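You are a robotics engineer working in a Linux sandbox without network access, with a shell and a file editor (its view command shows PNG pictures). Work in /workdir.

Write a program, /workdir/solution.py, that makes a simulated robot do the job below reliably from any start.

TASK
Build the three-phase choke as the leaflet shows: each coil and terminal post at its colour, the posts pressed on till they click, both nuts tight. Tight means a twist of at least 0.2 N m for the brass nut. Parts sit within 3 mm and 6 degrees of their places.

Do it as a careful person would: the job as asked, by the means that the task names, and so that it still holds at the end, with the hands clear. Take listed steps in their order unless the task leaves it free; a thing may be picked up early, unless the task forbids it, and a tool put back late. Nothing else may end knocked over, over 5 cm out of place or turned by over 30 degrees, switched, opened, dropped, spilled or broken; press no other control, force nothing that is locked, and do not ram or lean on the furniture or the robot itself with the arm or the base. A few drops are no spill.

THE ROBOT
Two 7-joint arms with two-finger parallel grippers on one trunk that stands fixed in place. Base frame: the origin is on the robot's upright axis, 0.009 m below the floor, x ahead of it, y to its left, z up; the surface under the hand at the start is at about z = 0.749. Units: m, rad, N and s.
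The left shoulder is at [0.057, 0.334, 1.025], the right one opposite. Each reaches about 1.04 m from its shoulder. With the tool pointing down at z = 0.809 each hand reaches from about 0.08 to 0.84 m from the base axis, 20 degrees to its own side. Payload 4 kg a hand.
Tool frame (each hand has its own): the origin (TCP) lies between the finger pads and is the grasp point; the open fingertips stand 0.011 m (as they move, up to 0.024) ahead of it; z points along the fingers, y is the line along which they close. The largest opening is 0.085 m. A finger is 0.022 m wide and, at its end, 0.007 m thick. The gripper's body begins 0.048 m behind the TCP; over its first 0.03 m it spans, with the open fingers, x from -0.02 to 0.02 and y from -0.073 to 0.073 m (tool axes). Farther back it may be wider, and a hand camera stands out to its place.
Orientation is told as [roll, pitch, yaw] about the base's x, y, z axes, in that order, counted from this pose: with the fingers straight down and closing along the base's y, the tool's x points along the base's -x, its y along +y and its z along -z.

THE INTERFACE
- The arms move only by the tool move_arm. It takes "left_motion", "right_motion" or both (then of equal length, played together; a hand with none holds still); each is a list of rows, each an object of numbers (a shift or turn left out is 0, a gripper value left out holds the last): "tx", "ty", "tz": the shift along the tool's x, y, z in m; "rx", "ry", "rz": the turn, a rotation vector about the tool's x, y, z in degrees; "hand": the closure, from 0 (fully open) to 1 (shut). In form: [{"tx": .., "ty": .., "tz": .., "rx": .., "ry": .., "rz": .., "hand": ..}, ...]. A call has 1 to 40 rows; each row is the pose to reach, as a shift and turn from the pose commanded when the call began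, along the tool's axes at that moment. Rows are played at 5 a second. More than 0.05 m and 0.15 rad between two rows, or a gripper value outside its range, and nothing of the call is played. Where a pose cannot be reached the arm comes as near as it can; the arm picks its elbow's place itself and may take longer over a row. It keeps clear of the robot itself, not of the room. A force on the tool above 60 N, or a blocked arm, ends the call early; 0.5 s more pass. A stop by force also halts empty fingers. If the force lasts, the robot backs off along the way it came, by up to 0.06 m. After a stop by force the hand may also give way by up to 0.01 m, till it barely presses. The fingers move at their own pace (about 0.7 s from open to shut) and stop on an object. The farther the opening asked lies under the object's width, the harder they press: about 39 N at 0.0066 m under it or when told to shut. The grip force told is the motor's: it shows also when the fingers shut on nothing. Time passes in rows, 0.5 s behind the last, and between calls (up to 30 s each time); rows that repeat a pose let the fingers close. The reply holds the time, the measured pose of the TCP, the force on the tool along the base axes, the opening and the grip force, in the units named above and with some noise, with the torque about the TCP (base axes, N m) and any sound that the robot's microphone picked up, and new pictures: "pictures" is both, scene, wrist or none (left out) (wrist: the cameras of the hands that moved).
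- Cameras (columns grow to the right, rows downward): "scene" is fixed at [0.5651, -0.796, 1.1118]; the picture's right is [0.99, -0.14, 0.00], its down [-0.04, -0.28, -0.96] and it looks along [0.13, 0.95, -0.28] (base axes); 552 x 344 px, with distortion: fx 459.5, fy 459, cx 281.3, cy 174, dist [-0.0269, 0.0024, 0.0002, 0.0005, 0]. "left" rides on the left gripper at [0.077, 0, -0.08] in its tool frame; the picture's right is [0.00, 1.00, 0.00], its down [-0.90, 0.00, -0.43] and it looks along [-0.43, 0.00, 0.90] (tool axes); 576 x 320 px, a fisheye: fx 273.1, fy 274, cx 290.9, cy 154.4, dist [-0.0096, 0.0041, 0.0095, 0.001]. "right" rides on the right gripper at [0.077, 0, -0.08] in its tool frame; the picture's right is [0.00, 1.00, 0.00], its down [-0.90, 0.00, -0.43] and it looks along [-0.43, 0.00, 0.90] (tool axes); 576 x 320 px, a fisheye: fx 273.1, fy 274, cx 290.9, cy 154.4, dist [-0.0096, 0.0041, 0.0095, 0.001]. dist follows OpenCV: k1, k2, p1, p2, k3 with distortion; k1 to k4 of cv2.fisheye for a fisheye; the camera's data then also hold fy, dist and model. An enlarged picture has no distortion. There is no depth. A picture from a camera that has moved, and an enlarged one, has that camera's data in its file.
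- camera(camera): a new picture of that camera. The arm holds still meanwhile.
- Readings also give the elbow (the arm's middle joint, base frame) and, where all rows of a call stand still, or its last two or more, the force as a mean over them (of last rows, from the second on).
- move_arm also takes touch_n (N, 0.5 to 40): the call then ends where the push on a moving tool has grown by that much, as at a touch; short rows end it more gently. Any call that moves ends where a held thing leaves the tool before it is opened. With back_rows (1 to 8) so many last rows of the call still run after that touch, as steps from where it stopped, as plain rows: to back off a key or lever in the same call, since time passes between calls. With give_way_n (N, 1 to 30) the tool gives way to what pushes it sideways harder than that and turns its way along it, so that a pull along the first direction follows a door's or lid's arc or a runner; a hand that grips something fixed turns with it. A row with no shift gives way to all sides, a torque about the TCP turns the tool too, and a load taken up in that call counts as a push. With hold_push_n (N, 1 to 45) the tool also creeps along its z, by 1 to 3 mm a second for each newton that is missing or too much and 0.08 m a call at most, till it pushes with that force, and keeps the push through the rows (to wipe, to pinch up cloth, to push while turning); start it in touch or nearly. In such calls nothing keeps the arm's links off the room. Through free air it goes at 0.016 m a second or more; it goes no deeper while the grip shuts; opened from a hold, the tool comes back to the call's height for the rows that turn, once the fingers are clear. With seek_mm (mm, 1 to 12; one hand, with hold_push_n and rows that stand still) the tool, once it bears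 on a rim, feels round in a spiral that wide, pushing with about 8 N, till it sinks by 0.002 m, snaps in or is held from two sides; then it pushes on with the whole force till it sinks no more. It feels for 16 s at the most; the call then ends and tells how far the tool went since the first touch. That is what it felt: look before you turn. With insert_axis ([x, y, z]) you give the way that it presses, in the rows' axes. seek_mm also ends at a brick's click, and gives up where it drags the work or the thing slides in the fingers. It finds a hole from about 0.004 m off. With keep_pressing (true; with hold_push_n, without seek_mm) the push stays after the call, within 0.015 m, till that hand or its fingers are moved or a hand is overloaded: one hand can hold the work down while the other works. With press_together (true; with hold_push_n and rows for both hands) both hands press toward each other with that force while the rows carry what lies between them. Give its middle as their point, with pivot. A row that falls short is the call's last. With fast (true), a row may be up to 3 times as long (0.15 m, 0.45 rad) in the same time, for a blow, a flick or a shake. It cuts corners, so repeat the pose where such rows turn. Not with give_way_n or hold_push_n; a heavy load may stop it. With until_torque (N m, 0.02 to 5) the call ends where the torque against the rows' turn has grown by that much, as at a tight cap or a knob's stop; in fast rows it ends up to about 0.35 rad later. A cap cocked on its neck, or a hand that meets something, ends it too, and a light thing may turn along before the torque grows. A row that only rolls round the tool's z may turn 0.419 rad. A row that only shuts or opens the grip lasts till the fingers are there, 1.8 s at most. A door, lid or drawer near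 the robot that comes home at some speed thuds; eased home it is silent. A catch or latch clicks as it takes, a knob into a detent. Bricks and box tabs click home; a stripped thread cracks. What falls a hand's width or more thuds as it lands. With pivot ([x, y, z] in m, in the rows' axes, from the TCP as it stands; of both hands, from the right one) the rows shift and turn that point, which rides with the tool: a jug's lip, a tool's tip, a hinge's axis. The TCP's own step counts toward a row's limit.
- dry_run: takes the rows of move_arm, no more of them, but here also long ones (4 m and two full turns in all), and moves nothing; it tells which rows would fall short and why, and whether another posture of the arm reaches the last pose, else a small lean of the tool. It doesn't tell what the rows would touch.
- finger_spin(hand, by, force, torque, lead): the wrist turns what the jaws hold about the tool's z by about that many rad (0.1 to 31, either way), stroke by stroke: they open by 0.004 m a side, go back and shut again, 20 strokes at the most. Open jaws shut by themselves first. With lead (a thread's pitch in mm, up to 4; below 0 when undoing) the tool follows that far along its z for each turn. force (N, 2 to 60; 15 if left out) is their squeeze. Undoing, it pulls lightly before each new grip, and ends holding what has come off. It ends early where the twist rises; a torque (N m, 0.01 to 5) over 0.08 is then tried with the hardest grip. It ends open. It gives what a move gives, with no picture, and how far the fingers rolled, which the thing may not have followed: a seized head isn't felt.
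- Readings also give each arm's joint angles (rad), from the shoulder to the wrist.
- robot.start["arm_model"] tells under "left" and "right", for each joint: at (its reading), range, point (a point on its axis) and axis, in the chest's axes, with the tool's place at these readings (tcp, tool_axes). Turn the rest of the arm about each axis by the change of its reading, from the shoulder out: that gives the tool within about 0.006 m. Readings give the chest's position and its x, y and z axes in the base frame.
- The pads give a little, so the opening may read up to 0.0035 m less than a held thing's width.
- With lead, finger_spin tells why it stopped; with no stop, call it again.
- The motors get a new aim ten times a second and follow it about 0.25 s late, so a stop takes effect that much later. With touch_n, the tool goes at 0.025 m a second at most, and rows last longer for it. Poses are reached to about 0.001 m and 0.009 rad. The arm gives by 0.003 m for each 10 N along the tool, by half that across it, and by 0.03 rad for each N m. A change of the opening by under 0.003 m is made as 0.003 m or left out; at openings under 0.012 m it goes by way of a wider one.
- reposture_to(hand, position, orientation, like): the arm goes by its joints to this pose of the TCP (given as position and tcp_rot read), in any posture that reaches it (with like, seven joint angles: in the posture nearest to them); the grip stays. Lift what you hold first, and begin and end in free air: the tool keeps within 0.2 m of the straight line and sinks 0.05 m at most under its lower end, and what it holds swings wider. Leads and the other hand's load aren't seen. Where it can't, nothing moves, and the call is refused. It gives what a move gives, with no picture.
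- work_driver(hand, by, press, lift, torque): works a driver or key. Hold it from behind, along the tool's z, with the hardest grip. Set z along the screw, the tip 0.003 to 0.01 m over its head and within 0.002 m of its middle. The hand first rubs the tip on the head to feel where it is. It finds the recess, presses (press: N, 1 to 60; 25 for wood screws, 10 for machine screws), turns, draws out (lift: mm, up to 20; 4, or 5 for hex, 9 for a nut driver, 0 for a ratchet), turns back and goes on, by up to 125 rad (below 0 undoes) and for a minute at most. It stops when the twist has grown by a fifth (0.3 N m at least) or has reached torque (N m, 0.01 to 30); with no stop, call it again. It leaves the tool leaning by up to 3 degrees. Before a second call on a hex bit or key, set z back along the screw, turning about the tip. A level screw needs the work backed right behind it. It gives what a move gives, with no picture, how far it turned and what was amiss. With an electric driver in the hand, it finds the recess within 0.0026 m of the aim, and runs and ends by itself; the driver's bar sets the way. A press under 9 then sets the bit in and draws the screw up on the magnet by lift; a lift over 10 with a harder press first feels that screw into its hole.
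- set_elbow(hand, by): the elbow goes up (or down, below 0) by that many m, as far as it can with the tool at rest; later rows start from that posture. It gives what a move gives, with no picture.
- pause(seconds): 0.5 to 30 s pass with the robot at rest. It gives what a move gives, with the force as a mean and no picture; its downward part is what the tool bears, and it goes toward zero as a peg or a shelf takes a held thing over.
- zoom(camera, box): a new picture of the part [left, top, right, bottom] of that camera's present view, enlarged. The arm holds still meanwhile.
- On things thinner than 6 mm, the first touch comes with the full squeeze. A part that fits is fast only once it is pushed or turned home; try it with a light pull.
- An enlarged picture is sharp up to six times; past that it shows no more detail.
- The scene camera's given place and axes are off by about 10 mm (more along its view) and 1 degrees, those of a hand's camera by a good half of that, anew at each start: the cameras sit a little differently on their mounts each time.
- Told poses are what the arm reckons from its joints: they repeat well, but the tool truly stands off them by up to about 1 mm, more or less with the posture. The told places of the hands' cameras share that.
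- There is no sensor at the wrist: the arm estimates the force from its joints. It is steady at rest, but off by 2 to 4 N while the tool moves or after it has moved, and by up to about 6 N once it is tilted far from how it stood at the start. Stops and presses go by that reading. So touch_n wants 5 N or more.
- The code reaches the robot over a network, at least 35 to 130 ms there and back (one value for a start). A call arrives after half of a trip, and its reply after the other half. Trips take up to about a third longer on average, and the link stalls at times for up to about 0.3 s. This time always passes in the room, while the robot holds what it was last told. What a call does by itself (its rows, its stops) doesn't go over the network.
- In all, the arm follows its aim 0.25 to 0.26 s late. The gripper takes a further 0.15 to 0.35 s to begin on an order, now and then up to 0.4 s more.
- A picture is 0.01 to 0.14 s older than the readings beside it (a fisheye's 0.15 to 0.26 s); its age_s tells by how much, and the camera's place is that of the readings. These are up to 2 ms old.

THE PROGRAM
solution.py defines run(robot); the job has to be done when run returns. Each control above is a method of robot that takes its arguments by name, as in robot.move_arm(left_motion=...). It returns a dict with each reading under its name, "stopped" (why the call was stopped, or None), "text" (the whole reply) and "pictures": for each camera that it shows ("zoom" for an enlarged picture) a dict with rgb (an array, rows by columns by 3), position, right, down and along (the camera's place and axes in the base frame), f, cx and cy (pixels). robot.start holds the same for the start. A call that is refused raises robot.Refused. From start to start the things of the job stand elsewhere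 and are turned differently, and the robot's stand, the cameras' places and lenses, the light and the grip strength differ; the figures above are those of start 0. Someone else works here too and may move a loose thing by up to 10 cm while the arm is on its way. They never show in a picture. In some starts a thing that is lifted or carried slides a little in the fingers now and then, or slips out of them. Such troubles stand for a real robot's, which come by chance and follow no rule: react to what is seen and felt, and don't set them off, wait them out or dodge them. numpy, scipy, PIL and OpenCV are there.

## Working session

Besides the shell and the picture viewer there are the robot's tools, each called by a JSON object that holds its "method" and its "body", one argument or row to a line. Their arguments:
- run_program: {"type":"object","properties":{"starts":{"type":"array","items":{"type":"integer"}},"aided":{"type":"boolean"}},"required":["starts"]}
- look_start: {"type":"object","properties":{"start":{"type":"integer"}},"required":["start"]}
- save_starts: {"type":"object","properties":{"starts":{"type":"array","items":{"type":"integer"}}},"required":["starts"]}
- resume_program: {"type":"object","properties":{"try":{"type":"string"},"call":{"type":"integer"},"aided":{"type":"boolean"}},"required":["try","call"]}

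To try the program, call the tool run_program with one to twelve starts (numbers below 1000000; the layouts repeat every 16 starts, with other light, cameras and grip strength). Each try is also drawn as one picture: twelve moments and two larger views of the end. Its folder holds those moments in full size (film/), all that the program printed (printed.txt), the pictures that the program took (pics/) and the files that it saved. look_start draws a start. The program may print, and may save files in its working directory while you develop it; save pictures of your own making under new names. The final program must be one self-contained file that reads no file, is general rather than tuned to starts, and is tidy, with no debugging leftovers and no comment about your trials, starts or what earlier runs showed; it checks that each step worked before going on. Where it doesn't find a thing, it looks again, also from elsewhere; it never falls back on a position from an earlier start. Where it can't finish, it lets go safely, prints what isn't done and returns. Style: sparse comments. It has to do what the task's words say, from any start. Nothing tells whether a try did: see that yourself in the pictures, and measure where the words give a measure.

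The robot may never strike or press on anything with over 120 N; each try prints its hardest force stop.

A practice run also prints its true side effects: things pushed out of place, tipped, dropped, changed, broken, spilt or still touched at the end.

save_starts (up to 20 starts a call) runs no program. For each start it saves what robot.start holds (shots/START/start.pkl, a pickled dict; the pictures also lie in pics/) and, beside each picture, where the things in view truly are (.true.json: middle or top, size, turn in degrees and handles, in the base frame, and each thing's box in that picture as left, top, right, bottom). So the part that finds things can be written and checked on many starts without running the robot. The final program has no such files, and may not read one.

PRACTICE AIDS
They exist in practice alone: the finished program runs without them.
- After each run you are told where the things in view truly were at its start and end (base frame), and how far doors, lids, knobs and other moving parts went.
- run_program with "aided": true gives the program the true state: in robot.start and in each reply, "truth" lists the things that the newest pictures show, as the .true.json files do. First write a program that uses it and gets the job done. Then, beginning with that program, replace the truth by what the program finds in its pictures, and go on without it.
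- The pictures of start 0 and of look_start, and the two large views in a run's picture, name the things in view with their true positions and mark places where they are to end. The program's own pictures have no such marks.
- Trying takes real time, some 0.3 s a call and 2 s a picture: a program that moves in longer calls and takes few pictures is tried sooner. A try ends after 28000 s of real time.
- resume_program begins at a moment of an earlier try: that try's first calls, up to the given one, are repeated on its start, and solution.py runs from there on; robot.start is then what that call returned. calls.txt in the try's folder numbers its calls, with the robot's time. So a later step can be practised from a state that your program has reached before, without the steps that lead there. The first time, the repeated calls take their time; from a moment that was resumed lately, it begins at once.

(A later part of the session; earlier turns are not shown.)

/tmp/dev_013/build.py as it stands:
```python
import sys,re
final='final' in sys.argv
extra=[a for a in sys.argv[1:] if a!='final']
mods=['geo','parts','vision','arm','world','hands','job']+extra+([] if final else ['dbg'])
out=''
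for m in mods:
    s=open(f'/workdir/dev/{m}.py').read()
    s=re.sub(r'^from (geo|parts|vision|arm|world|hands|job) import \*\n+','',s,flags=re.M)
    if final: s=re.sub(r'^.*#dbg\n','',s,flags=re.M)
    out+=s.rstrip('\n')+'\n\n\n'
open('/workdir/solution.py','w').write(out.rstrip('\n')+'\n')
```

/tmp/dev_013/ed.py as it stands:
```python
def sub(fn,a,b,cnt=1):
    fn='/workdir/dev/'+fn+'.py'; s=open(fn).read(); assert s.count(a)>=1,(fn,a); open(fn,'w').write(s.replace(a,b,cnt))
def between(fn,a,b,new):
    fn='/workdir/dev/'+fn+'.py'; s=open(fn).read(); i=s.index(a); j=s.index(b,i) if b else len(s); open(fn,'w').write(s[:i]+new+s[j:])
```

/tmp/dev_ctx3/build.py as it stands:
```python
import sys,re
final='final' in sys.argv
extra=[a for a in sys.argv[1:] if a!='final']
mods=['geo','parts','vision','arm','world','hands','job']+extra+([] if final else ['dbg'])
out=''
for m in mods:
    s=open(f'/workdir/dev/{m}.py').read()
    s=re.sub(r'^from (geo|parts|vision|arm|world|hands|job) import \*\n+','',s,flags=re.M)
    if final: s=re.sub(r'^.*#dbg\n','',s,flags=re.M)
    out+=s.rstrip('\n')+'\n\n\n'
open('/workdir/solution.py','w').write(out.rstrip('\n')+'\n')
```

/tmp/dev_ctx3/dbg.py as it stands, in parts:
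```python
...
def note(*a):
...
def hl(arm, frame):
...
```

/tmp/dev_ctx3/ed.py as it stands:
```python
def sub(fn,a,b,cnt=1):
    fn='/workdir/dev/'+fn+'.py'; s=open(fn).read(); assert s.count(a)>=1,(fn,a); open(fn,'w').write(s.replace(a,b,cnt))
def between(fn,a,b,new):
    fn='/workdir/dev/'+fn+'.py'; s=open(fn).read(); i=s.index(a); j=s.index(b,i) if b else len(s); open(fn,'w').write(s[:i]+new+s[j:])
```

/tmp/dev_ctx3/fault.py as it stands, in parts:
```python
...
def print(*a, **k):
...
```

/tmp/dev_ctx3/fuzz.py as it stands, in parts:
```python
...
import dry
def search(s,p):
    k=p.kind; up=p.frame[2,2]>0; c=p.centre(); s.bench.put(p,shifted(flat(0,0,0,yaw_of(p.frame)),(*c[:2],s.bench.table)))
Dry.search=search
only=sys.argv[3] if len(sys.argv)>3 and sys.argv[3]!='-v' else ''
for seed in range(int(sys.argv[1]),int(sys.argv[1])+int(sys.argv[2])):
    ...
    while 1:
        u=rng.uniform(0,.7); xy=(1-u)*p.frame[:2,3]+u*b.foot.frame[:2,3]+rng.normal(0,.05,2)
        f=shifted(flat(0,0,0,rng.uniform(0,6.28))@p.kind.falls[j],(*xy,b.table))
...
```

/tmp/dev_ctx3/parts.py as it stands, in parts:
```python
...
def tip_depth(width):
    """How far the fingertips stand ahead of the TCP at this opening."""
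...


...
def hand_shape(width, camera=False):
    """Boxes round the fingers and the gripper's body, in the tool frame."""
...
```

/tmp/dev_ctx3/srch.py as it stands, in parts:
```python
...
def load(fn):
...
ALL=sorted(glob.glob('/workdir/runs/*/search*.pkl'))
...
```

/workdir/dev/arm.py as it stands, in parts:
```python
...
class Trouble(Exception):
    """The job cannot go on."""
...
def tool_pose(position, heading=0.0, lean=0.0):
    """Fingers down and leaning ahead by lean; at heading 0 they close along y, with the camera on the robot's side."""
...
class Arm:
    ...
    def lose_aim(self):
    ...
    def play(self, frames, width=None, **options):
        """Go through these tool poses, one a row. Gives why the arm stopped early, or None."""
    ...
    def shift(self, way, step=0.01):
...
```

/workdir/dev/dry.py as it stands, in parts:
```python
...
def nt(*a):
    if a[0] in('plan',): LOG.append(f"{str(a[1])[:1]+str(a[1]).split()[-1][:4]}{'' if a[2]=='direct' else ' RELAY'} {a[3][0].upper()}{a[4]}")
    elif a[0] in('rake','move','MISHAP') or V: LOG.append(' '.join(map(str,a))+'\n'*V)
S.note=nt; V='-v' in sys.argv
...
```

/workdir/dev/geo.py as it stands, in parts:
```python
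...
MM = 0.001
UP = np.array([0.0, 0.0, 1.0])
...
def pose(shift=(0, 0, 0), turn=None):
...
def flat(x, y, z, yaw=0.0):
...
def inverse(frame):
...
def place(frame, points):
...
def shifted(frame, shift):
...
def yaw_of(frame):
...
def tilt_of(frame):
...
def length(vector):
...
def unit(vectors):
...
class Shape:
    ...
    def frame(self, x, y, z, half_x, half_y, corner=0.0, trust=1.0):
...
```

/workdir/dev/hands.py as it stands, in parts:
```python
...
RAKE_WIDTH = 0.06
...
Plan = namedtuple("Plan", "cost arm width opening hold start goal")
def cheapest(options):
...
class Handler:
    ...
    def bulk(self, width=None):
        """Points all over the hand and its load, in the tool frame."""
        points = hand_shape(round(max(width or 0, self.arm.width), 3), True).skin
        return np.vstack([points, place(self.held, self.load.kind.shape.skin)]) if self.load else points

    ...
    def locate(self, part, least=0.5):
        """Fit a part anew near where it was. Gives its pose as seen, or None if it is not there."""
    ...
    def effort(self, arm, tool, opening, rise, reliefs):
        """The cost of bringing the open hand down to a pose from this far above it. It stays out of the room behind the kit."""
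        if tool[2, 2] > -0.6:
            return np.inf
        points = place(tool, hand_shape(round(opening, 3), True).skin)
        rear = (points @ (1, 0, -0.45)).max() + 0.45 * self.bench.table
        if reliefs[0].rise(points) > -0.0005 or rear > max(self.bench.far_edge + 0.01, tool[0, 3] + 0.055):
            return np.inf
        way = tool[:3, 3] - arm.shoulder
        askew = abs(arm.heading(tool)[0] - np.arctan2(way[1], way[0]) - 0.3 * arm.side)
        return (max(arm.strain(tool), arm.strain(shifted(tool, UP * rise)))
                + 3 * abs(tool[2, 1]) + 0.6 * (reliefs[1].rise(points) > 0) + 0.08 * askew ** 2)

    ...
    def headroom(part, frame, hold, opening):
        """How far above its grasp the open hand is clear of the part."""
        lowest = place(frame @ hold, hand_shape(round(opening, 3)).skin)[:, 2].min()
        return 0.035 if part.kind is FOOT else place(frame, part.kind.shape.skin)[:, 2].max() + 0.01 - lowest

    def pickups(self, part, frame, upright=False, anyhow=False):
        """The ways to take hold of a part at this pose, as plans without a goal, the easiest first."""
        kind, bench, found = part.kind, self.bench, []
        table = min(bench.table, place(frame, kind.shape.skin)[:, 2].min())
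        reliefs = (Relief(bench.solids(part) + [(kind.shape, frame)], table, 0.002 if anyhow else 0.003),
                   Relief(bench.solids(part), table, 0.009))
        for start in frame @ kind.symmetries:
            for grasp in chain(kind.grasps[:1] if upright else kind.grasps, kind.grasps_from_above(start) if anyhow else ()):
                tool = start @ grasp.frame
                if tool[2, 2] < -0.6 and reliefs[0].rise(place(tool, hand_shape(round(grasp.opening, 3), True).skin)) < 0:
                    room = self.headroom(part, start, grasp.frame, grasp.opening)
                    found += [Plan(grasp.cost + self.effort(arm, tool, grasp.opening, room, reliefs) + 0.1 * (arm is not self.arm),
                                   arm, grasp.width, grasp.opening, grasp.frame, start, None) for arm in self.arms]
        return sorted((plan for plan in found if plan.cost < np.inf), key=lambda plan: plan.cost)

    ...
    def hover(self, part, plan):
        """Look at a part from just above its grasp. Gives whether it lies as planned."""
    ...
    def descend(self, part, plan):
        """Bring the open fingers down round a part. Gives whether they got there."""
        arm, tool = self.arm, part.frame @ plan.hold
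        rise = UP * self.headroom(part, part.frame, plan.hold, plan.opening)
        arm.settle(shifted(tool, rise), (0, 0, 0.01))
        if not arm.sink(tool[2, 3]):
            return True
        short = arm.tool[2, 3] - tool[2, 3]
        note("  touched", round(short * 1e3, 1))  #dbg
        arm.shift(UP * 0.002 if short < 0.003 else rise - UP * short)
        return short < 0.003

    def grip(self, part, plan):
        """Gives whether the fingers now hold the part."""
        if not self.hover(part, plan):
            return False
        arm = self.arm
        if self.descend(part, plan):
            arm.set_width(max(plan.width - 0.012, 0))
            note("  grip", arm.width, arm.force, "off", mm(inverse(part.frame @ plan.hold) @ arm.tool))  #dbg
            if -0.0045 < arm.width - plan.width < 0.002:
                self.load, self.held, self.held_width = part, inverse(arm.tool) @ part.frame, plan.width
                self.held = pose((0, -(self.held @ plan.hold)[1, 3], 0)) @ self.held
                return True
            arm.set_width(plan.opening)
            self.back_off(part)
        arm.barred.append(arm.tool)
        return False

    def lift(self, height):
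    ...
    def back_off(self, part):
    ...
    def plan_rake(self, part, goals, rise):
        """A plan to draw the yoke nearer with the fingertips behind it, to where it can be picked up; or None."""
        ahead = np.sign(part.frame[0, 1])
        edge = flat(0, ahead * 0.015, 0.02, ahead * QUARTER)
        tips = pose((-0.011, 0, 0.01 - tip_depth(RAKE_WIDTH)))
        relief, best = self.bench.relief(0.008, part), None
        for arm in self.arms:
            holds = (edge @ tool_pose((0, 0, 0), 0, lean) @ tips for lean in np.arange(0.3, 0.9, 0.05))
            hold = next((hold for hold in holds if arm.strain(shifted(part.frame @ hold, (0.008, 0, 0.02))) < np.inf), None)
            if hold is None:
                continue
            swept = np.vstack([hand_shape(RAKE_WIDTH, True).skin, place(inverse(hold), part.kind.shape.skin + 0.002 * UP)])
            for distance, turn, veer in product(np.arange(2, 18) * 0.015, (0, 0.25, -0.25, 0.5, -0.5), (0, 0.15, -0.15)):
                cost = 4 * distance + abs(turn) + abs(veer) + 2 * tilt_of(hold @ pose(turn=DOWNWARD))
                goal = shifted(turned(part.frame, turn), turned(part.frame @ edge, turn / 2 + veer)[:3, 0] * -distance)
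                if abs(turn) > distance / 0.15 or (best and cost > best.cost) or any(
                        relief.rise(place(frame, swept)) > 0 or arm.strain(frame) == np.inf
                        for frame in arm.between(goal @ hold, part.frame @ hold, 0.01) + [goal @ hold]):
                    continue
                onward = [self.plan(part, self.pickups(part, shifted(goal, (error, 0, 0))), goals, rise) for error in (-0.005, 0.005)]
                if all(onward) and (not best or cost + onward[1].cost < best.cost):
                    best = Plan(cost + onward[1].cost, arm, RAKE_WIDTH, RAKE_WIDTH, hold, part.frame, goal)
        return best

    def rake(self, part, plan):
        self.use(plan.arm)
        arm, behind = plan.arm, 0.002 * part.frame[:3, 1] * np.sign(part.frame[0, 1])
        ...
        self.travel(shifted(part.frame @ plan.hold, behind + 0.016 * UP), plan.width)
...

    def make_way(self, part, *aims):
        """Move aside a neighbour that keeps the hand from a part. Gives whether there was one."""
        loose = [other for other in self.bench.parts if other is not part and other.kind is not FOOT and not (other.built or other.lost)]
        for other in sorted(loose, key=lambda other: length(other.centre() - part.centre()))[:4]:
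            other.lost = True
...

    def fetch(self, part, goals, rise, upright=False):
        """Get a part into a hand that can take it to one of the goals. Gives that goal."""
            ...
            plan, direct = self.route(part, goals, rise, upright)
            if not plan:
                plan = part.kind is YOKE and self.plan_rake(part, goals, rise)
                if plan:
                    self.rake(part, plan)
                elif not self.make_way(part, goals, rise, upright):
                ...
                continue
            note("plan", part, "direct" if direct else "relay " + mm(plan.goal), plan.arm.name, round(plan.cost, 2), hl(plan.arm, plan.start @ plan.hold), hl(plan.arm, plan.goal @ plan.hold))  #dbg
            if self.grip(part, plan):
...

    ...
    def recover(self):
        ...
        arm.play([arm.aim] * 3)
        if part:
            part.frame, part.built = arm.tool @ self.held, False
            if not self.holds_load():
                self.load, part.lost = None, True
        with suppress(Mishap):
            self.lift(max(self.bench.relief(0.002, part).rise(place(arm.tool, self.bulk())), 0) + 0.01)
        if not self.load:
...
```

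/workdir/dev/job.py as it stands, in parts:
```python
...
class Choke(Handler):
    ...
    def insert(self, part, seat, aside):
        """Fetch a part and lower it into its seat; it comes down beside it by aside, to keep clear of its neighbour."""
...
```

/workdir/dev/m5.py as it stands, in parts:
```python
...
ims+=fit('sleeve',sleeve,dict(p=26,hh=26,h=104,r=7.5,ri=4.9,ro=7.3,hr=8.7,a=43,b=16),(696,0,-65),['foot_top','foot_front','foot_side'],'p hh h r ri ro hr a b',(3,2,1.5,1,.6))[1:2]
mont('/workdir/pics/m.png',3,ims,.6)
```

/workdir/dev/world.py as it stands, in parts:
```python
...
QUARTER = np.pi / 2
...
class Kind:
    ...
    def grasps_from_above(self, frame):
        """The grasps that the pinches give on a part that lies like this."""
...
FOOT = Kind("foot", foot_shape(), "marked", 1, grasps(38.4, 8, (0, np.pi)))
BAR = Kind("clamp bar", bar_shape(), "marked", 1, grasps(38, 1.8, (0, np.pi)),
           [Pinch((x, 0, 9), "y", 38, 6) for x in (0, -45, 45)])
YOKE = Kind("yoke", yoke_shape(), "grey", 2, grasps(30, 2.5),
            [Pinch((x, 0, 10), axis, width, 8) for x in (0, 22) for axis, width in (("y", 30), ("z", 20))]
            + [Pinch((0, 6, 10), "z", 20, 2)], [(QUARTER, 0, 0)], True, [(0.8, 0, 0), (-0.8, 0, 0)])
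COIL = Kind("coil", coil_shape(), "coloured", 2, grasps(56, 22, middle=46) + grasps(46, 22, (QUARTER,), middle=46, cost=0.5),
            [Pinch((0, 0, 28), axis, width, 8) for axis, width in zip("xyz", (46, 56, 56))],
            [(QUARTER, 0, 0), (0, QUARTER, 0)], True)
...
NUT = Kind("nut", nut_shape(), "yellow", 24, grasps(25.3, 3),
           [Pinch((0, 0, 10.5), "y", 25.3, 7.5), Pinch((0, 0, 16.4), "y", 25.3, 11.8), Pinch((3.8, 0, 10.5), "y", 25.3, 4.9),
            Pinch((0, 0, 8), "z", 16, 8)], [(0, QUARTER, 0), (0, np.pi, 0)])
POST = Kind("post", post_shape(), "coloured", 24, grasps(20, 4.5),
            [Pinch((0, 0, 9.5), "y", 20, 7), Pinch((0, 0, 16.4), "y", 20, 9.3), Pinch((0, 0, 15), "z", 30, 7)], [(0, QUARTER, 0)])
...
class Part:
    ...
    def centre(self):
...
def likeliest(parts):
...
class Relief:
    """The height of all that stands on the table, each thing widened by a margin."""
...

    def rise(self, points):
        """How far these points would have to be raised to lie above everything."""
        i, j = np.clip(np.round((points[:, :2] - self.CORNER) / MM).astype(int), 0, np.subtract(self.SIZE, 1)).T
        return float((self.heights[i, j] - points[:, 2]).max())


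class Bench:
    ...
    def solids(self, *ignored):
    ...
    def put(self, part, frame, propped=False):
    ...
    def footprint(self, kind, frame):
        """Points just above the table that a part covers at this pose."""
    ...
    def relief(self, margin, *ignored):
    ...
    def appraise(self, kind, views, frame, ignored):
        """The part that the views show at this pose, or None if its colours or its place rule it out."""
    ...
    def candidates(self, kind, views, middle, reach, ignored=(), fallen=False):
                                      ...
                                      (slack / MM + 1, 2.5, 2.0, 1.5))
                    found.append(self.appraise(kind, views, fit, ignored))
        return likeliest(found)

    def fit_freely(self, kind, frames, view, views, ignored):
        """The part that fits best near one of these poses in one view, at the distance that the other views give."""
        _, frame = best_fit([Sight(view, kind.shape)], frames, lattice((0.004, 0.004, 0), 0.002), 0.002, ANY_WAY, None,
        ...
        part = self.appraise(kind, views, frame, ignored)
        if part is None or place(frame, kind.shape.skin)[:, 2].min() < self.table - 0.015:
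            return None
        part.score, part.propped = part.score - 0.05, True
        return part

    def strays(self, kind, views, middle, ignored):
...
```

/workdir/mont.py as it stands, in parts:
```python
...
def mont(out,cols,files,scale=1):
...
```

```bash
cd /workdir && cat > /tmp/e4.py <<'E'
import sys; sys.path.insert(0,'/workdir/dev')
from ed import *
sub('world','''        if part is None or place(frame, kind.shape.skin)[:, 2].min() < self.table - 0.015:
            return None
        part.score, part.propped = part.score - 0.05, True
        return part
''','''        if part:
            skin = place(frame, kind.shape.skin)
            sunk, afloat = self.table - skin[:, 2].min(), -self.relief(0.005, *ignored).rise(skin)
            part.score, part.propped = part.score - 0.02 - 10 * max(sunk, afloat, 0.004), True
        return part
''')
sub('world','''                    found.append(self.appraise(kind, views, fit, ignored))
        return likeliest(found)
''','''                    found.append(self.appraise(kind, views, fit, ignored))
        for part in filter(None, found):
            part.propped = fallen and kind is not FOOT and relief.rise(self.footprint(kind, part.frame)) > 0
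        return likeliest(found)
''')
E
python3 /tmp/e4.py; python3 dev/build.py; cat > /tmp/d1.py <<'E'
import sys; sys.path.insert(0,'/workdir/dev')
from srch import *
ims=[]
for a in (24,48):
    fn=ALL[a]; b,p,v=load(fn); b.put(p,*pickle.load(open(fn[:-4]+'.found','rb')))
    r=b.relief(.002); out=[]
    for st in p.frame@p.kind.symmetries:
        for g in p.kind.grasps_from_above(st):
            T=st@g.frame; H=hand_shape(round(g.opening,3),True).skin; P=place(T,H)
            i,j=np.round((P[:,:2]-r.CORNER)/MM).astype(int).T; d=r.heights[i,j]-P[:,2]; k=d.argmax()
            out.append((round(d[k]*1e3,1),np.round(T[:3,3]*1e3).tolist(),np.round(T[:3,2],1).tolist(),np.round(H[k]*1e3).tolist(),round((r.heights[i[k],j[k]]-b.table)*1e3)))
    for o in sorted(out)[:24:4]: print(a,o)
    c=np.round((p.centre()[:2]-r.CORNER)/MM).astype(int); ims.append(cv2.resize(cv2.applyColorMap(np.uint8(np.sqrt(np.clip((r.heights[c[0]-110:c[0]+110,c[1]-110:c[1]+110]-b.table)/.13,0,1))*255),cv2.COLORMAP_TURBO),None,fx=2,fy=2))
mont('/workdir/pics/m.png',2,ims)
E
python3 /tmp/d1.py
```

```text
24 (np.float64(-3.4), [777.0, 56.0, 775.0], [0.2, 0.1, -1.0], [-4.0, 14.0, 16.0], 16)
24 (np.float64(-2.6), [785.0, 56.0, 774.0], [-0.4, 0.1, -0.9], [-4.0, -14.0, 16.0], 18)
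24 (np.float64(-1.7), [804.0, 54.0, 772.0], [-0.6, 0.1, -0.8], [-4.0, 14.0, 16.0], 15)
24 (np.float64(-0.9), [758.0, 8.0, 773.0], [0.2, 0.1, -1.0], [-4.0, -14.0, 16.0], 16)
24 (np.float64(-0.9), [767.0, 57.0, 777.0], [-0.2, 0.1, -1.0], [4.0, -14.0, 16.0], 19)
24 (np.float64(-0.7), [757.0, 58.0, 776.0], [0.6, 0.0, -0.8], [-4.0, 14.0, 24.0], 18)
48 (np.float64(3.8), [678.0, -71.0, 765.0], [0.3, 0.1, -0.9], [-11.0, -18.0, 24.0], 4)
48 (np.float64(3.8), [680.0, -67.0, 765.0], [0.1, -0.3, -0.9], [11.0, -18.0, 24.0], 4)
48 (np.float64(8.1), [680.0, -80.0, 763.0], [0.3, 0.6, -0.7], [0.0, -23.0, 19.0], 23)
48 (np.float64(8.8), [719.0, -1.0, 763.0], [0.3, 0.6, -0.7], [-11.0, 18.0, 9.0], 23)
48 (np.float64(8.9), [681.0, -78.0, 765.0], [0.2, 0.5, -0.8], [0.0, -23.0, 19.0], 23)
48 (np.float64(9.2), [719.0, 13.0, 765.0], [0.1, -0.3, -0.9], [-11.0, 18.0, 24.0], 23)
```

View /workdir/pics/m.png

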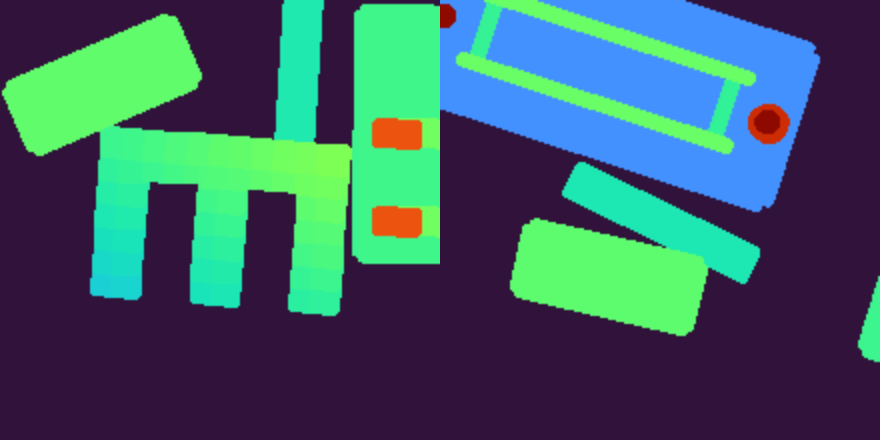

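```bash
cd /workdir && cat > /tmp/e5.py <<'E'
import sys; sys.path.insert(0,'/workdir/dev')
from ed import *
sub('hands','''        reliefs = (Relief(bench.solids(part) + [(kind.shape, frame)], table, 0.002 if anyhow else 0.003),
                   Relief(bench.solids(part), table, 0.009))
''','''        reliefs = [Relief(bench.solids(part), table, margin) for margin in (0.0015 if anyhow else 0.003, 0.009)]
        own = Relief([(kind.shape, frame)], table, 0 if anyhow else 0.003)
''')
sub('hands','and reliefs[0].rise(place(tool, hand_shape(round(grasp.opening, 3), True).skin)) < 0:','and own.rise(place(tool, hand_points(grasp.opening))) < -0.0005:')
sub('hands','points = place(tool, hand_shape(round(opening, 3), True).skin)','points = place(tool, hand_points(opening))')
sub('hands','lowest = place(frame @ hold, hand_shape(round(opening, 3)).skin)','lowest = place(frame @ hold, hand_points(opening))')
sub('hands','points = hand_shape(round(max(width or 0, self.arm.width), 3), True).skin','points = hand_points(max(width or 0, self.arm.width))')
sub('hands','hand_shape(RAKE_WIDTH, True).skin','hand_points(RAKE_WIDTH)')
open('/workdir/dev/parts.py','a').write('''

def hand_points(width):
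    return hand_shape(round(width, 3), True).skin
''')
sub('world','''    def rise(self, points):
        """How far these points would have to be raised to lie above everything."""
        i, j = np.clip(np.round((points[:, :2] - self.CORNER) / MM).astype(int), 0, np.subtract(self.SIZE, 1)).T
        return float((self.heights[i, j] - points[:, 2]).max())
''','''    def depths(self, points):
        i, j = np.clip(np.round((points[:, :2] - self.CORNER) / MM).astype(int), 0, np.subtract(self.SIZE, 1)).T
        return self.heights[i, j] - points[:, 2]

    def rise(self, points):
        """How far these points would have to be raised to lie above everything."""
        return float(self.depths(points).max())
''')
sub('hands','tips = pose((-0.011, 0, 0.01 - tip_depth(RAKE_WIDTH)))','tips = pose((-0.011, 0, 0.01 - tip_depth(RAKE_WIDTH)))')
sub('hands','edge = flat(0, ahead * 0.015, 0.02, ahead * QUARTER)','edge = flat(0, ahead * 0.017, 0.02, ahead * QUARTER)')
sub('hands','(0.008, 0, 0.02))) < np.inf), None)','(0.006, 0, 0.022))) < np.inf), None)')
sub('hands','for error in (-0.005, 0.005)]','for error in (-0.003, 0.007)]')
between('hands','    def rake(self','    def make_way','''    def shoves(self, part, way):
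        """Plans to push a part along this way with the shut fingertips."""
        bench, centre, ahead = self.bench, part.centre(), unit(way)
        skin, reliefs = place(part.frame, part.kind.shape.skin), [bench.relief(0.002, part)] * 2
        skin = skin[np.abs((skin - centre) @ np.cross(ahead, UP)) < 0.008]
        rear = skin[skin @ ahead < (skin @ ahead).min() + 0.004]
        spot = np.r_[(centre + ahead * ((skin - centre) @ ahead).min())[:2], rear[:, 2].max() - 0.001]
        for heading, lean in product(np.arange(8) * np.pi / 4 + np.arctan2(way[1], way[0]), (0, 0.3, -0.3, 0.6)):
            points = place(tool_pose((0, 0, 0), heading, lean), hand_points(0))
            tips = points[points[:, 2] < points[:, 2].min() + 0.012]
            offset = spot - tips.mean(0) * (1, 1, 0) - ahead * (((tips - tips.mean(0)) @ ahead).max() + 0.003) - UP * tips[:, 2].min()
            sink = min(-max(reliefs[0].rise(points + offset + share * way) for share in np.linspace(0, 1, 9)) - 0.0015, 0.011)
            tool = tool_pose(offset - UP * sink, heading, lean)
            for arm in self.arms if sink > 0 else ():
                cost = abs(lean) - 50 * sink + max(self.effort(arm, frame, 0, 0.03, reliefs) for frame in (tool, shifted(tool, way)))
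                yield Plan(cost + 10 * length(way), arm, -0.008, 0, inverse(part.frame) @ tool, part.frame, shifted(part.frame, way))

    def plan_shove(self, part):
        """A plan to push a part that is hemmed in to where the fingers can get round it, or None."""
        kind, relief, plans = part.kind, self.bench.relief(0, part), []
        skin = place(part.frame, kind.shape.skin)
        axis = min(part.frame[:3, [2, 0]].T, key=lambda axis: abs(axis[2])) * (1, 1, 0)
        for turn in np.arange(12) * np.pi / 6:
            for distance in np.arange(1, 9) * 0.012:
                way = place(flat(0, 0, 0, turn), unit(axis) * distance)
                if (relief.depths(skin + way) > 0.002).mean() > (relief.depths(skin) > 0.002).mean() + 0.04:
                    break
                plan = cheapest(self.shoves(part, way))
                if plan[0] == np.inf:
                    break
                choices = len(self.pickups(part, plan.goal, anyhow=True))
                plans += [plan._replace(cost=plan.cost + 8 / np.sqrt(choices))] if choices else []
                if choices > 100:
                    break
        return min(plans, key=lambda plan: plan.cost, default=None)

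    def shove(self, part, plan):
        note("shove", part, plan.arm.name, round(plan.cost, 2), hl(plan.arm, part.frame @ plan.hold), np.round((plan.goal - part.frame)[:2, 3] * 1e3))  #dbg
        if self.hover(part, plan) and self.descend(part, plan):
            arm = self.arm
            if arm.play(arm.between(arm.aim, plan.goal @ plan.hold, 0.005), touch_n=15):
                arm.lose_aim()
            part.frame = pose((*(arm.tool @ inverse(plan.hold))[:2, 3], part.frame[2, 3]), plan.goal[:3, :3])
            arm.shift(0.002 * unit((plan.start - plan.goal)[:3, 3]))
            self.back_off(part)
            self.locate(part, 0.65)

''')
sub('hands','''if other is not part and other.kind is not FOOT and not (other.built or other.lost)]''','''
                 if other is not part and other.kind in (COIL, POST, NUT, BAR, YOKE) and not (other.built or other.lost)]''')
sub('hands','''self.bench.parts 
''','''self.bench.parts
''')
between('hands','''            if not plan:
                plan = part.kind is YOKE''','''            note("plan"''','''            if not plan:
                self.work_free(part, goals, rise, upright)
                continue
''')
sub('hands','''    def fetch(self''','''    def work_free(self, part, goals, rise, upright):
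        """Do what brings a part within the hands' reach."""
        standing = tilt_of(part.frame) < 0.3
        plan = part.kind is YOKE and standing and self.plan_rake(part, goals, rise)
        if not plan and self.make_way(part, goals, rise, upright):
            return
        plan = plan or not (standing and part.kind in self.bench.holders) and self.plan_shove(part)
        if not plan:
            raise Trouble(f"the {part} is out of reach")
        self.shove(part, plan)

    def fetch(self''')
sub('hands','''        arm.shift(UP * 0.002 if short < 0.003 else rise - UP * short)
''','''        arm.shift(UP * 0.002 if short < 0.003 else rise - UP * short)
        arm.barred += [tool] * bool(short > 0.003)
''')
sub('hands','''            self.back_off(part)
        arm.barred.append(arm.tool)
''','''            arm.barred.append(arm.tool)
            self.back_off(part)
''')
sub('dry',"('rake','move'","('shove','move'")
sub('fuzz',"def search(s,p):\n    k=p.kind; up=p.frame[2,2]>0; c=p.centre(); s.bench.put(p,shifted(flat(0,0,0,yaw_of(p.frame)),(*c[:2],s.bench.table)))\nDry.search=search\n","")
sub('fuzz',"u=rng.uniform(0,.7)","u=rng.uniform(.2,1)")
E
python3 /tmp/e5.py; python3 dev/build.py; export OMP_NUM_THREADS=1 OPENBLAS_NUM_THREADS=1
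(timeout 570 python3 dev/fuzz.py 0 24 > /tmp/a.txt 2>&1 & (python3 dev/cases.py find 7 3 9 12; python3 dev/cases.py plan 24 48 7 23 9 12; timeout 400 python3 dev/fuzz.py 100 16) > /tmp/b.txt 2>&1; wait); cat /tmp/b.txt /tmp/a.txt | cut -c1-190
```

```text
7 sleeve 14s | 0.63P [740  42  65] | 0.58P [652 124  21] | 0.49P [722  46  55]
3 red post 26s | 0.79 [543  29  10] | 0.84 [691 160  15]
9 pack 5s | 0.88 [597 189   6] | 0.58P [592 239   6] | 0.51P [605 138   5]
12 yoke 3s | 0.92P [ 637 -104   16] | 0.81P [639 -84  16] | 0.73P [ 635 -123   16]
24 83s: move yellow post [-0.   0.  -0.1] [0 0 0] | ypost L0.0 | move yellow post [0. 0. 0.] [0 0 0] | ypost L0.0 | move yellow post [0. 0. 0.] [0 0 0] | ypost L0.0 | move yellow
48 15s: shove sleeve right 1.89 (h-0.45 l0.00) [16. 32.] | sslee RELAY L2.47 | sslee RELAY L1.62 | sslee R0.1
7 1s: sslee L1.08
23 9s: sslee RELAY L1.67 | sslee RELAY L1.46 | sslee L0.41
9 1s: ppack RELAY R2.28 | ppack L0.11
12 2s: yyoke RELAY R3.58 | yyoke RELAY R0.58 | yyoke R0.58
100 12 post 0 [0.49 0.07] ax-2 13s: rpost RELAY L0.6 | rpost RELAY L3.49 | rpost L0.08
101 5 post 0 [0.54 0.05] ax106 3s: bpost RELAY L2.64 | UNREACH blue post | bpost R0.27
102 7 pack 0 [0.79 0.09] ax-56 4s: ppack RELAY L2.08 | ppack RELAY R1.45 | ppack R0.02
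103 9 pack 0 [0.87 0.2 ] ax58 4s: ppack RELAY L2.18 | ppack RELAY R2.09 | ppack R0.64
104 11 post 0 [0.55 0.1 ] ax-10 13s: rpost RELAY L0.6 | rpost RELAY L2.9 | rpost L0.08
105 5 yoke 0 [ 0.68 -0.18] ax130 2s: yyoke RELAY R3.86 | yyoke R0.68
106 9 post 0 [0.56 0.13] ax117 3s: bpost RELAY L2.79 | UNREACH None | UNREACH blue post | bpost L0.12
107 2 nut 1 [0.67 0.09] ax39 9s: nnut RELAY L1.87 | nnut RELAY L2.41 | nnut L0.0
108 1 post 0 [0.44 0.06] ax159 3s: rpost RELAY R3.35 | rpost R0.34
109 9 coil 0 [ 0.61 -0.12] ax-90 1s: bcoil RELAY R1.95 | bcoil L0.58
110 9 post 0 [0.54 0.08] ax23 12s: bpost RELAY L0.65 | bpost RELAY L2.94 | bpost L0.12
111 8 pack 0 [0.56 0.17] ax179 1s: ppack RELAY R2.48 | ppack R0.18
112 3 sleeve 0 [ 0.83 -0.16] ax171 7s: sslee RELAY L2.39 | sslee RELAY L0.0 | sslee L0.3
113 5 sleeve 0 [ 0.7  -0.15] ax165 13s: sslee RELAY R1.27 | sslee RELAY R1.8 | sslee RELAY R0.0 | sslee R0.37
114 3 nut 1 [0.68 0.11] ax-128 25s: nnut RELAY L3.79 | UNREACH None | UNREACH nut | nnut RELAY R2.15 | nnut R0.0
115 10 nut 0 [0.57 0.08] ax47 14s: nnut RELAY R0.92 | nnut RELAY L2.04 | nnut L0.0
0 13 yoke 0 [ 0.82 -0.03] ax-157 6s: yyoke RELAY L1.95 | yyoke RELAY R3.58 | yyoke RELAY L0.53 | yyoke L0.49
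1 8 coil 1 [ 0.69 -0.17] ax-50 5s: bcoil RELAY R0.66 | bcoil RELAY R1.06 | bcoil R0.48
2 13 pack 0 [0.81 0.2 ] ax-68 4s: ppack RELAY L2.03 | ppack RELAY R2.47 | ppack R1.14
3 13 sleeve 0 [0.76 0.12] ax-93 15s: shove sleeve left 1.78 (h-0.05 l0.30) [ 3. 60.] | sslee RELAY L1.44 | sslee RELAY L1.99 | sslee L0.67
4 11 post 0 [0.67 0.14] ax-141 14s: bpost RELAY L1.26 | bpost RELAY L2.4 | UNREACH blue post | bpost R0.22
5 11 post 0 [0.56 0.03] ax18 12s: rpost RELAY L0.62 | rpost RELAY L2.9 | rpost L0.08
6 7 coil 1 [ 0.57 -0.26] ax-77 2s: bcoil RELAY R1.22 | bcoil R0.57
7 15 yoke 0 [ 0.7  -0.06] ax2 9s: shove yoke right 1.23 (h-1.54 l0.30) [  1. -36.] | yyoke RELAY R3.89 | yyoke RELAY R0.46 | yyoke R0.48
8 11 pack 0 [0.83 0.05] ax-86 311s: shove pack left 1.77 (h0.33 l0.60) [ -5. -11.] | shove pack left 1.76 (h-0.20 l0.30) [  7. -10.] | shove pack left 1.8 (h-0.20 l0.30) [  7. -10.] | shove 
9 7 post 0 [0.48 0.08] ax-102 3s: ypost RELAY L1.89 | ypost L0.13
10 12 post 0 [0.47 0.2 ] ax-175 3s: bpost RELAY R2.01 | bpost R0.12
11 3 sleeve 0 [ 0.77 -0.09] ax-34 9s: sslee RELAY R1.2 | sslee RELAY R1.88 | sslee R0.32
12 10 pack 0 [0.76 0.16] ax-81 4s: ppack RELAY L1.48 | ppack RELAY R1.38 | ppack L0.71
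13 14 post 0 [0.7  0.09] ax-32 14s: ypost RELAY L1.67 | ypost RELAY R2.29 | UNREACH yellow post | ypost L0.23
14 3 post 0 [ 0.48 -0.13] ax-129 3s: rpost RELAY L1.82 | rpost L0.1
15 14 nut 1 [0.54 0.21] ax53 10s: nnut RELAY L1.9 | nnut RELAY L3.0 | nnut L0.0
16 9 coil 1 [ 0.61 -0.16] ax108 1s: bcoil RELAY R1.29 | bcoil L0.58
17 12 post 0 [0.46 0.01] ax77 3s: rpost RELAY L1.88 | rpost L0.08
18 14 coil 0 [ 0.43 -0.01] ax-84 1s: rcoil RELAY L1.66 | rcoil L0.47
19 9 coil 0 [ 0.55 -0.24] ax-103 1s: rcoil RELAY R1.71 | UNREACH red coil | rcoil L0.48
20 14 pack 0 [0.72 0.18] ax71 4s: ppack RELAY L0.61 | ppack RELAY L1.85 | ppack L0.6
21 5 nut 0 [ 0.71 -0.02] ax-7 4s: TROUBLE the nut is out of reach
22 12 coil 1 [ 0.51 -0.16] ax-123 5s: rcoil RELAY L0.89 | rcoil RELAY R1.97 | rcoil L0.57
23 1 nut 0 [0.44 0.14] ax-53 2s: nnut RELAY L3.7 | nnut L0.25
```

```bash
cd /workdir && ls && wc -l dev/*.py solution.py
```

```text
dev
dry.sh
lg.sh
mont.py
odd.py
pics
runs
shots
solution.py
start0
   271 dev/arm.py
    11 dev/build.py
    28 dev/cases.py
    36 dev/dbg.py
    70 dev/dry.py
     4 dev/ed.py
    31 dev/fault.py
    20 dev/fuzz.py
   187 dev/geo.py
   520 dev/hands.py
   335 dev/job.py
    40 dev/m1.py
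    45 dev/m2.py
    17 dev/m3.py
    22 dev/m4.py
    54 dev/m5.py
    67 dev/meas.py
    85 dev/off.py
    18 dev/p_survey.py
   226 dev/parts.py
    42 dev/probe_base.py
    31 dev/srch.py
   250 dev/vision.py
   321 dev/world.py
  2148 solution.py
  4879 total
```

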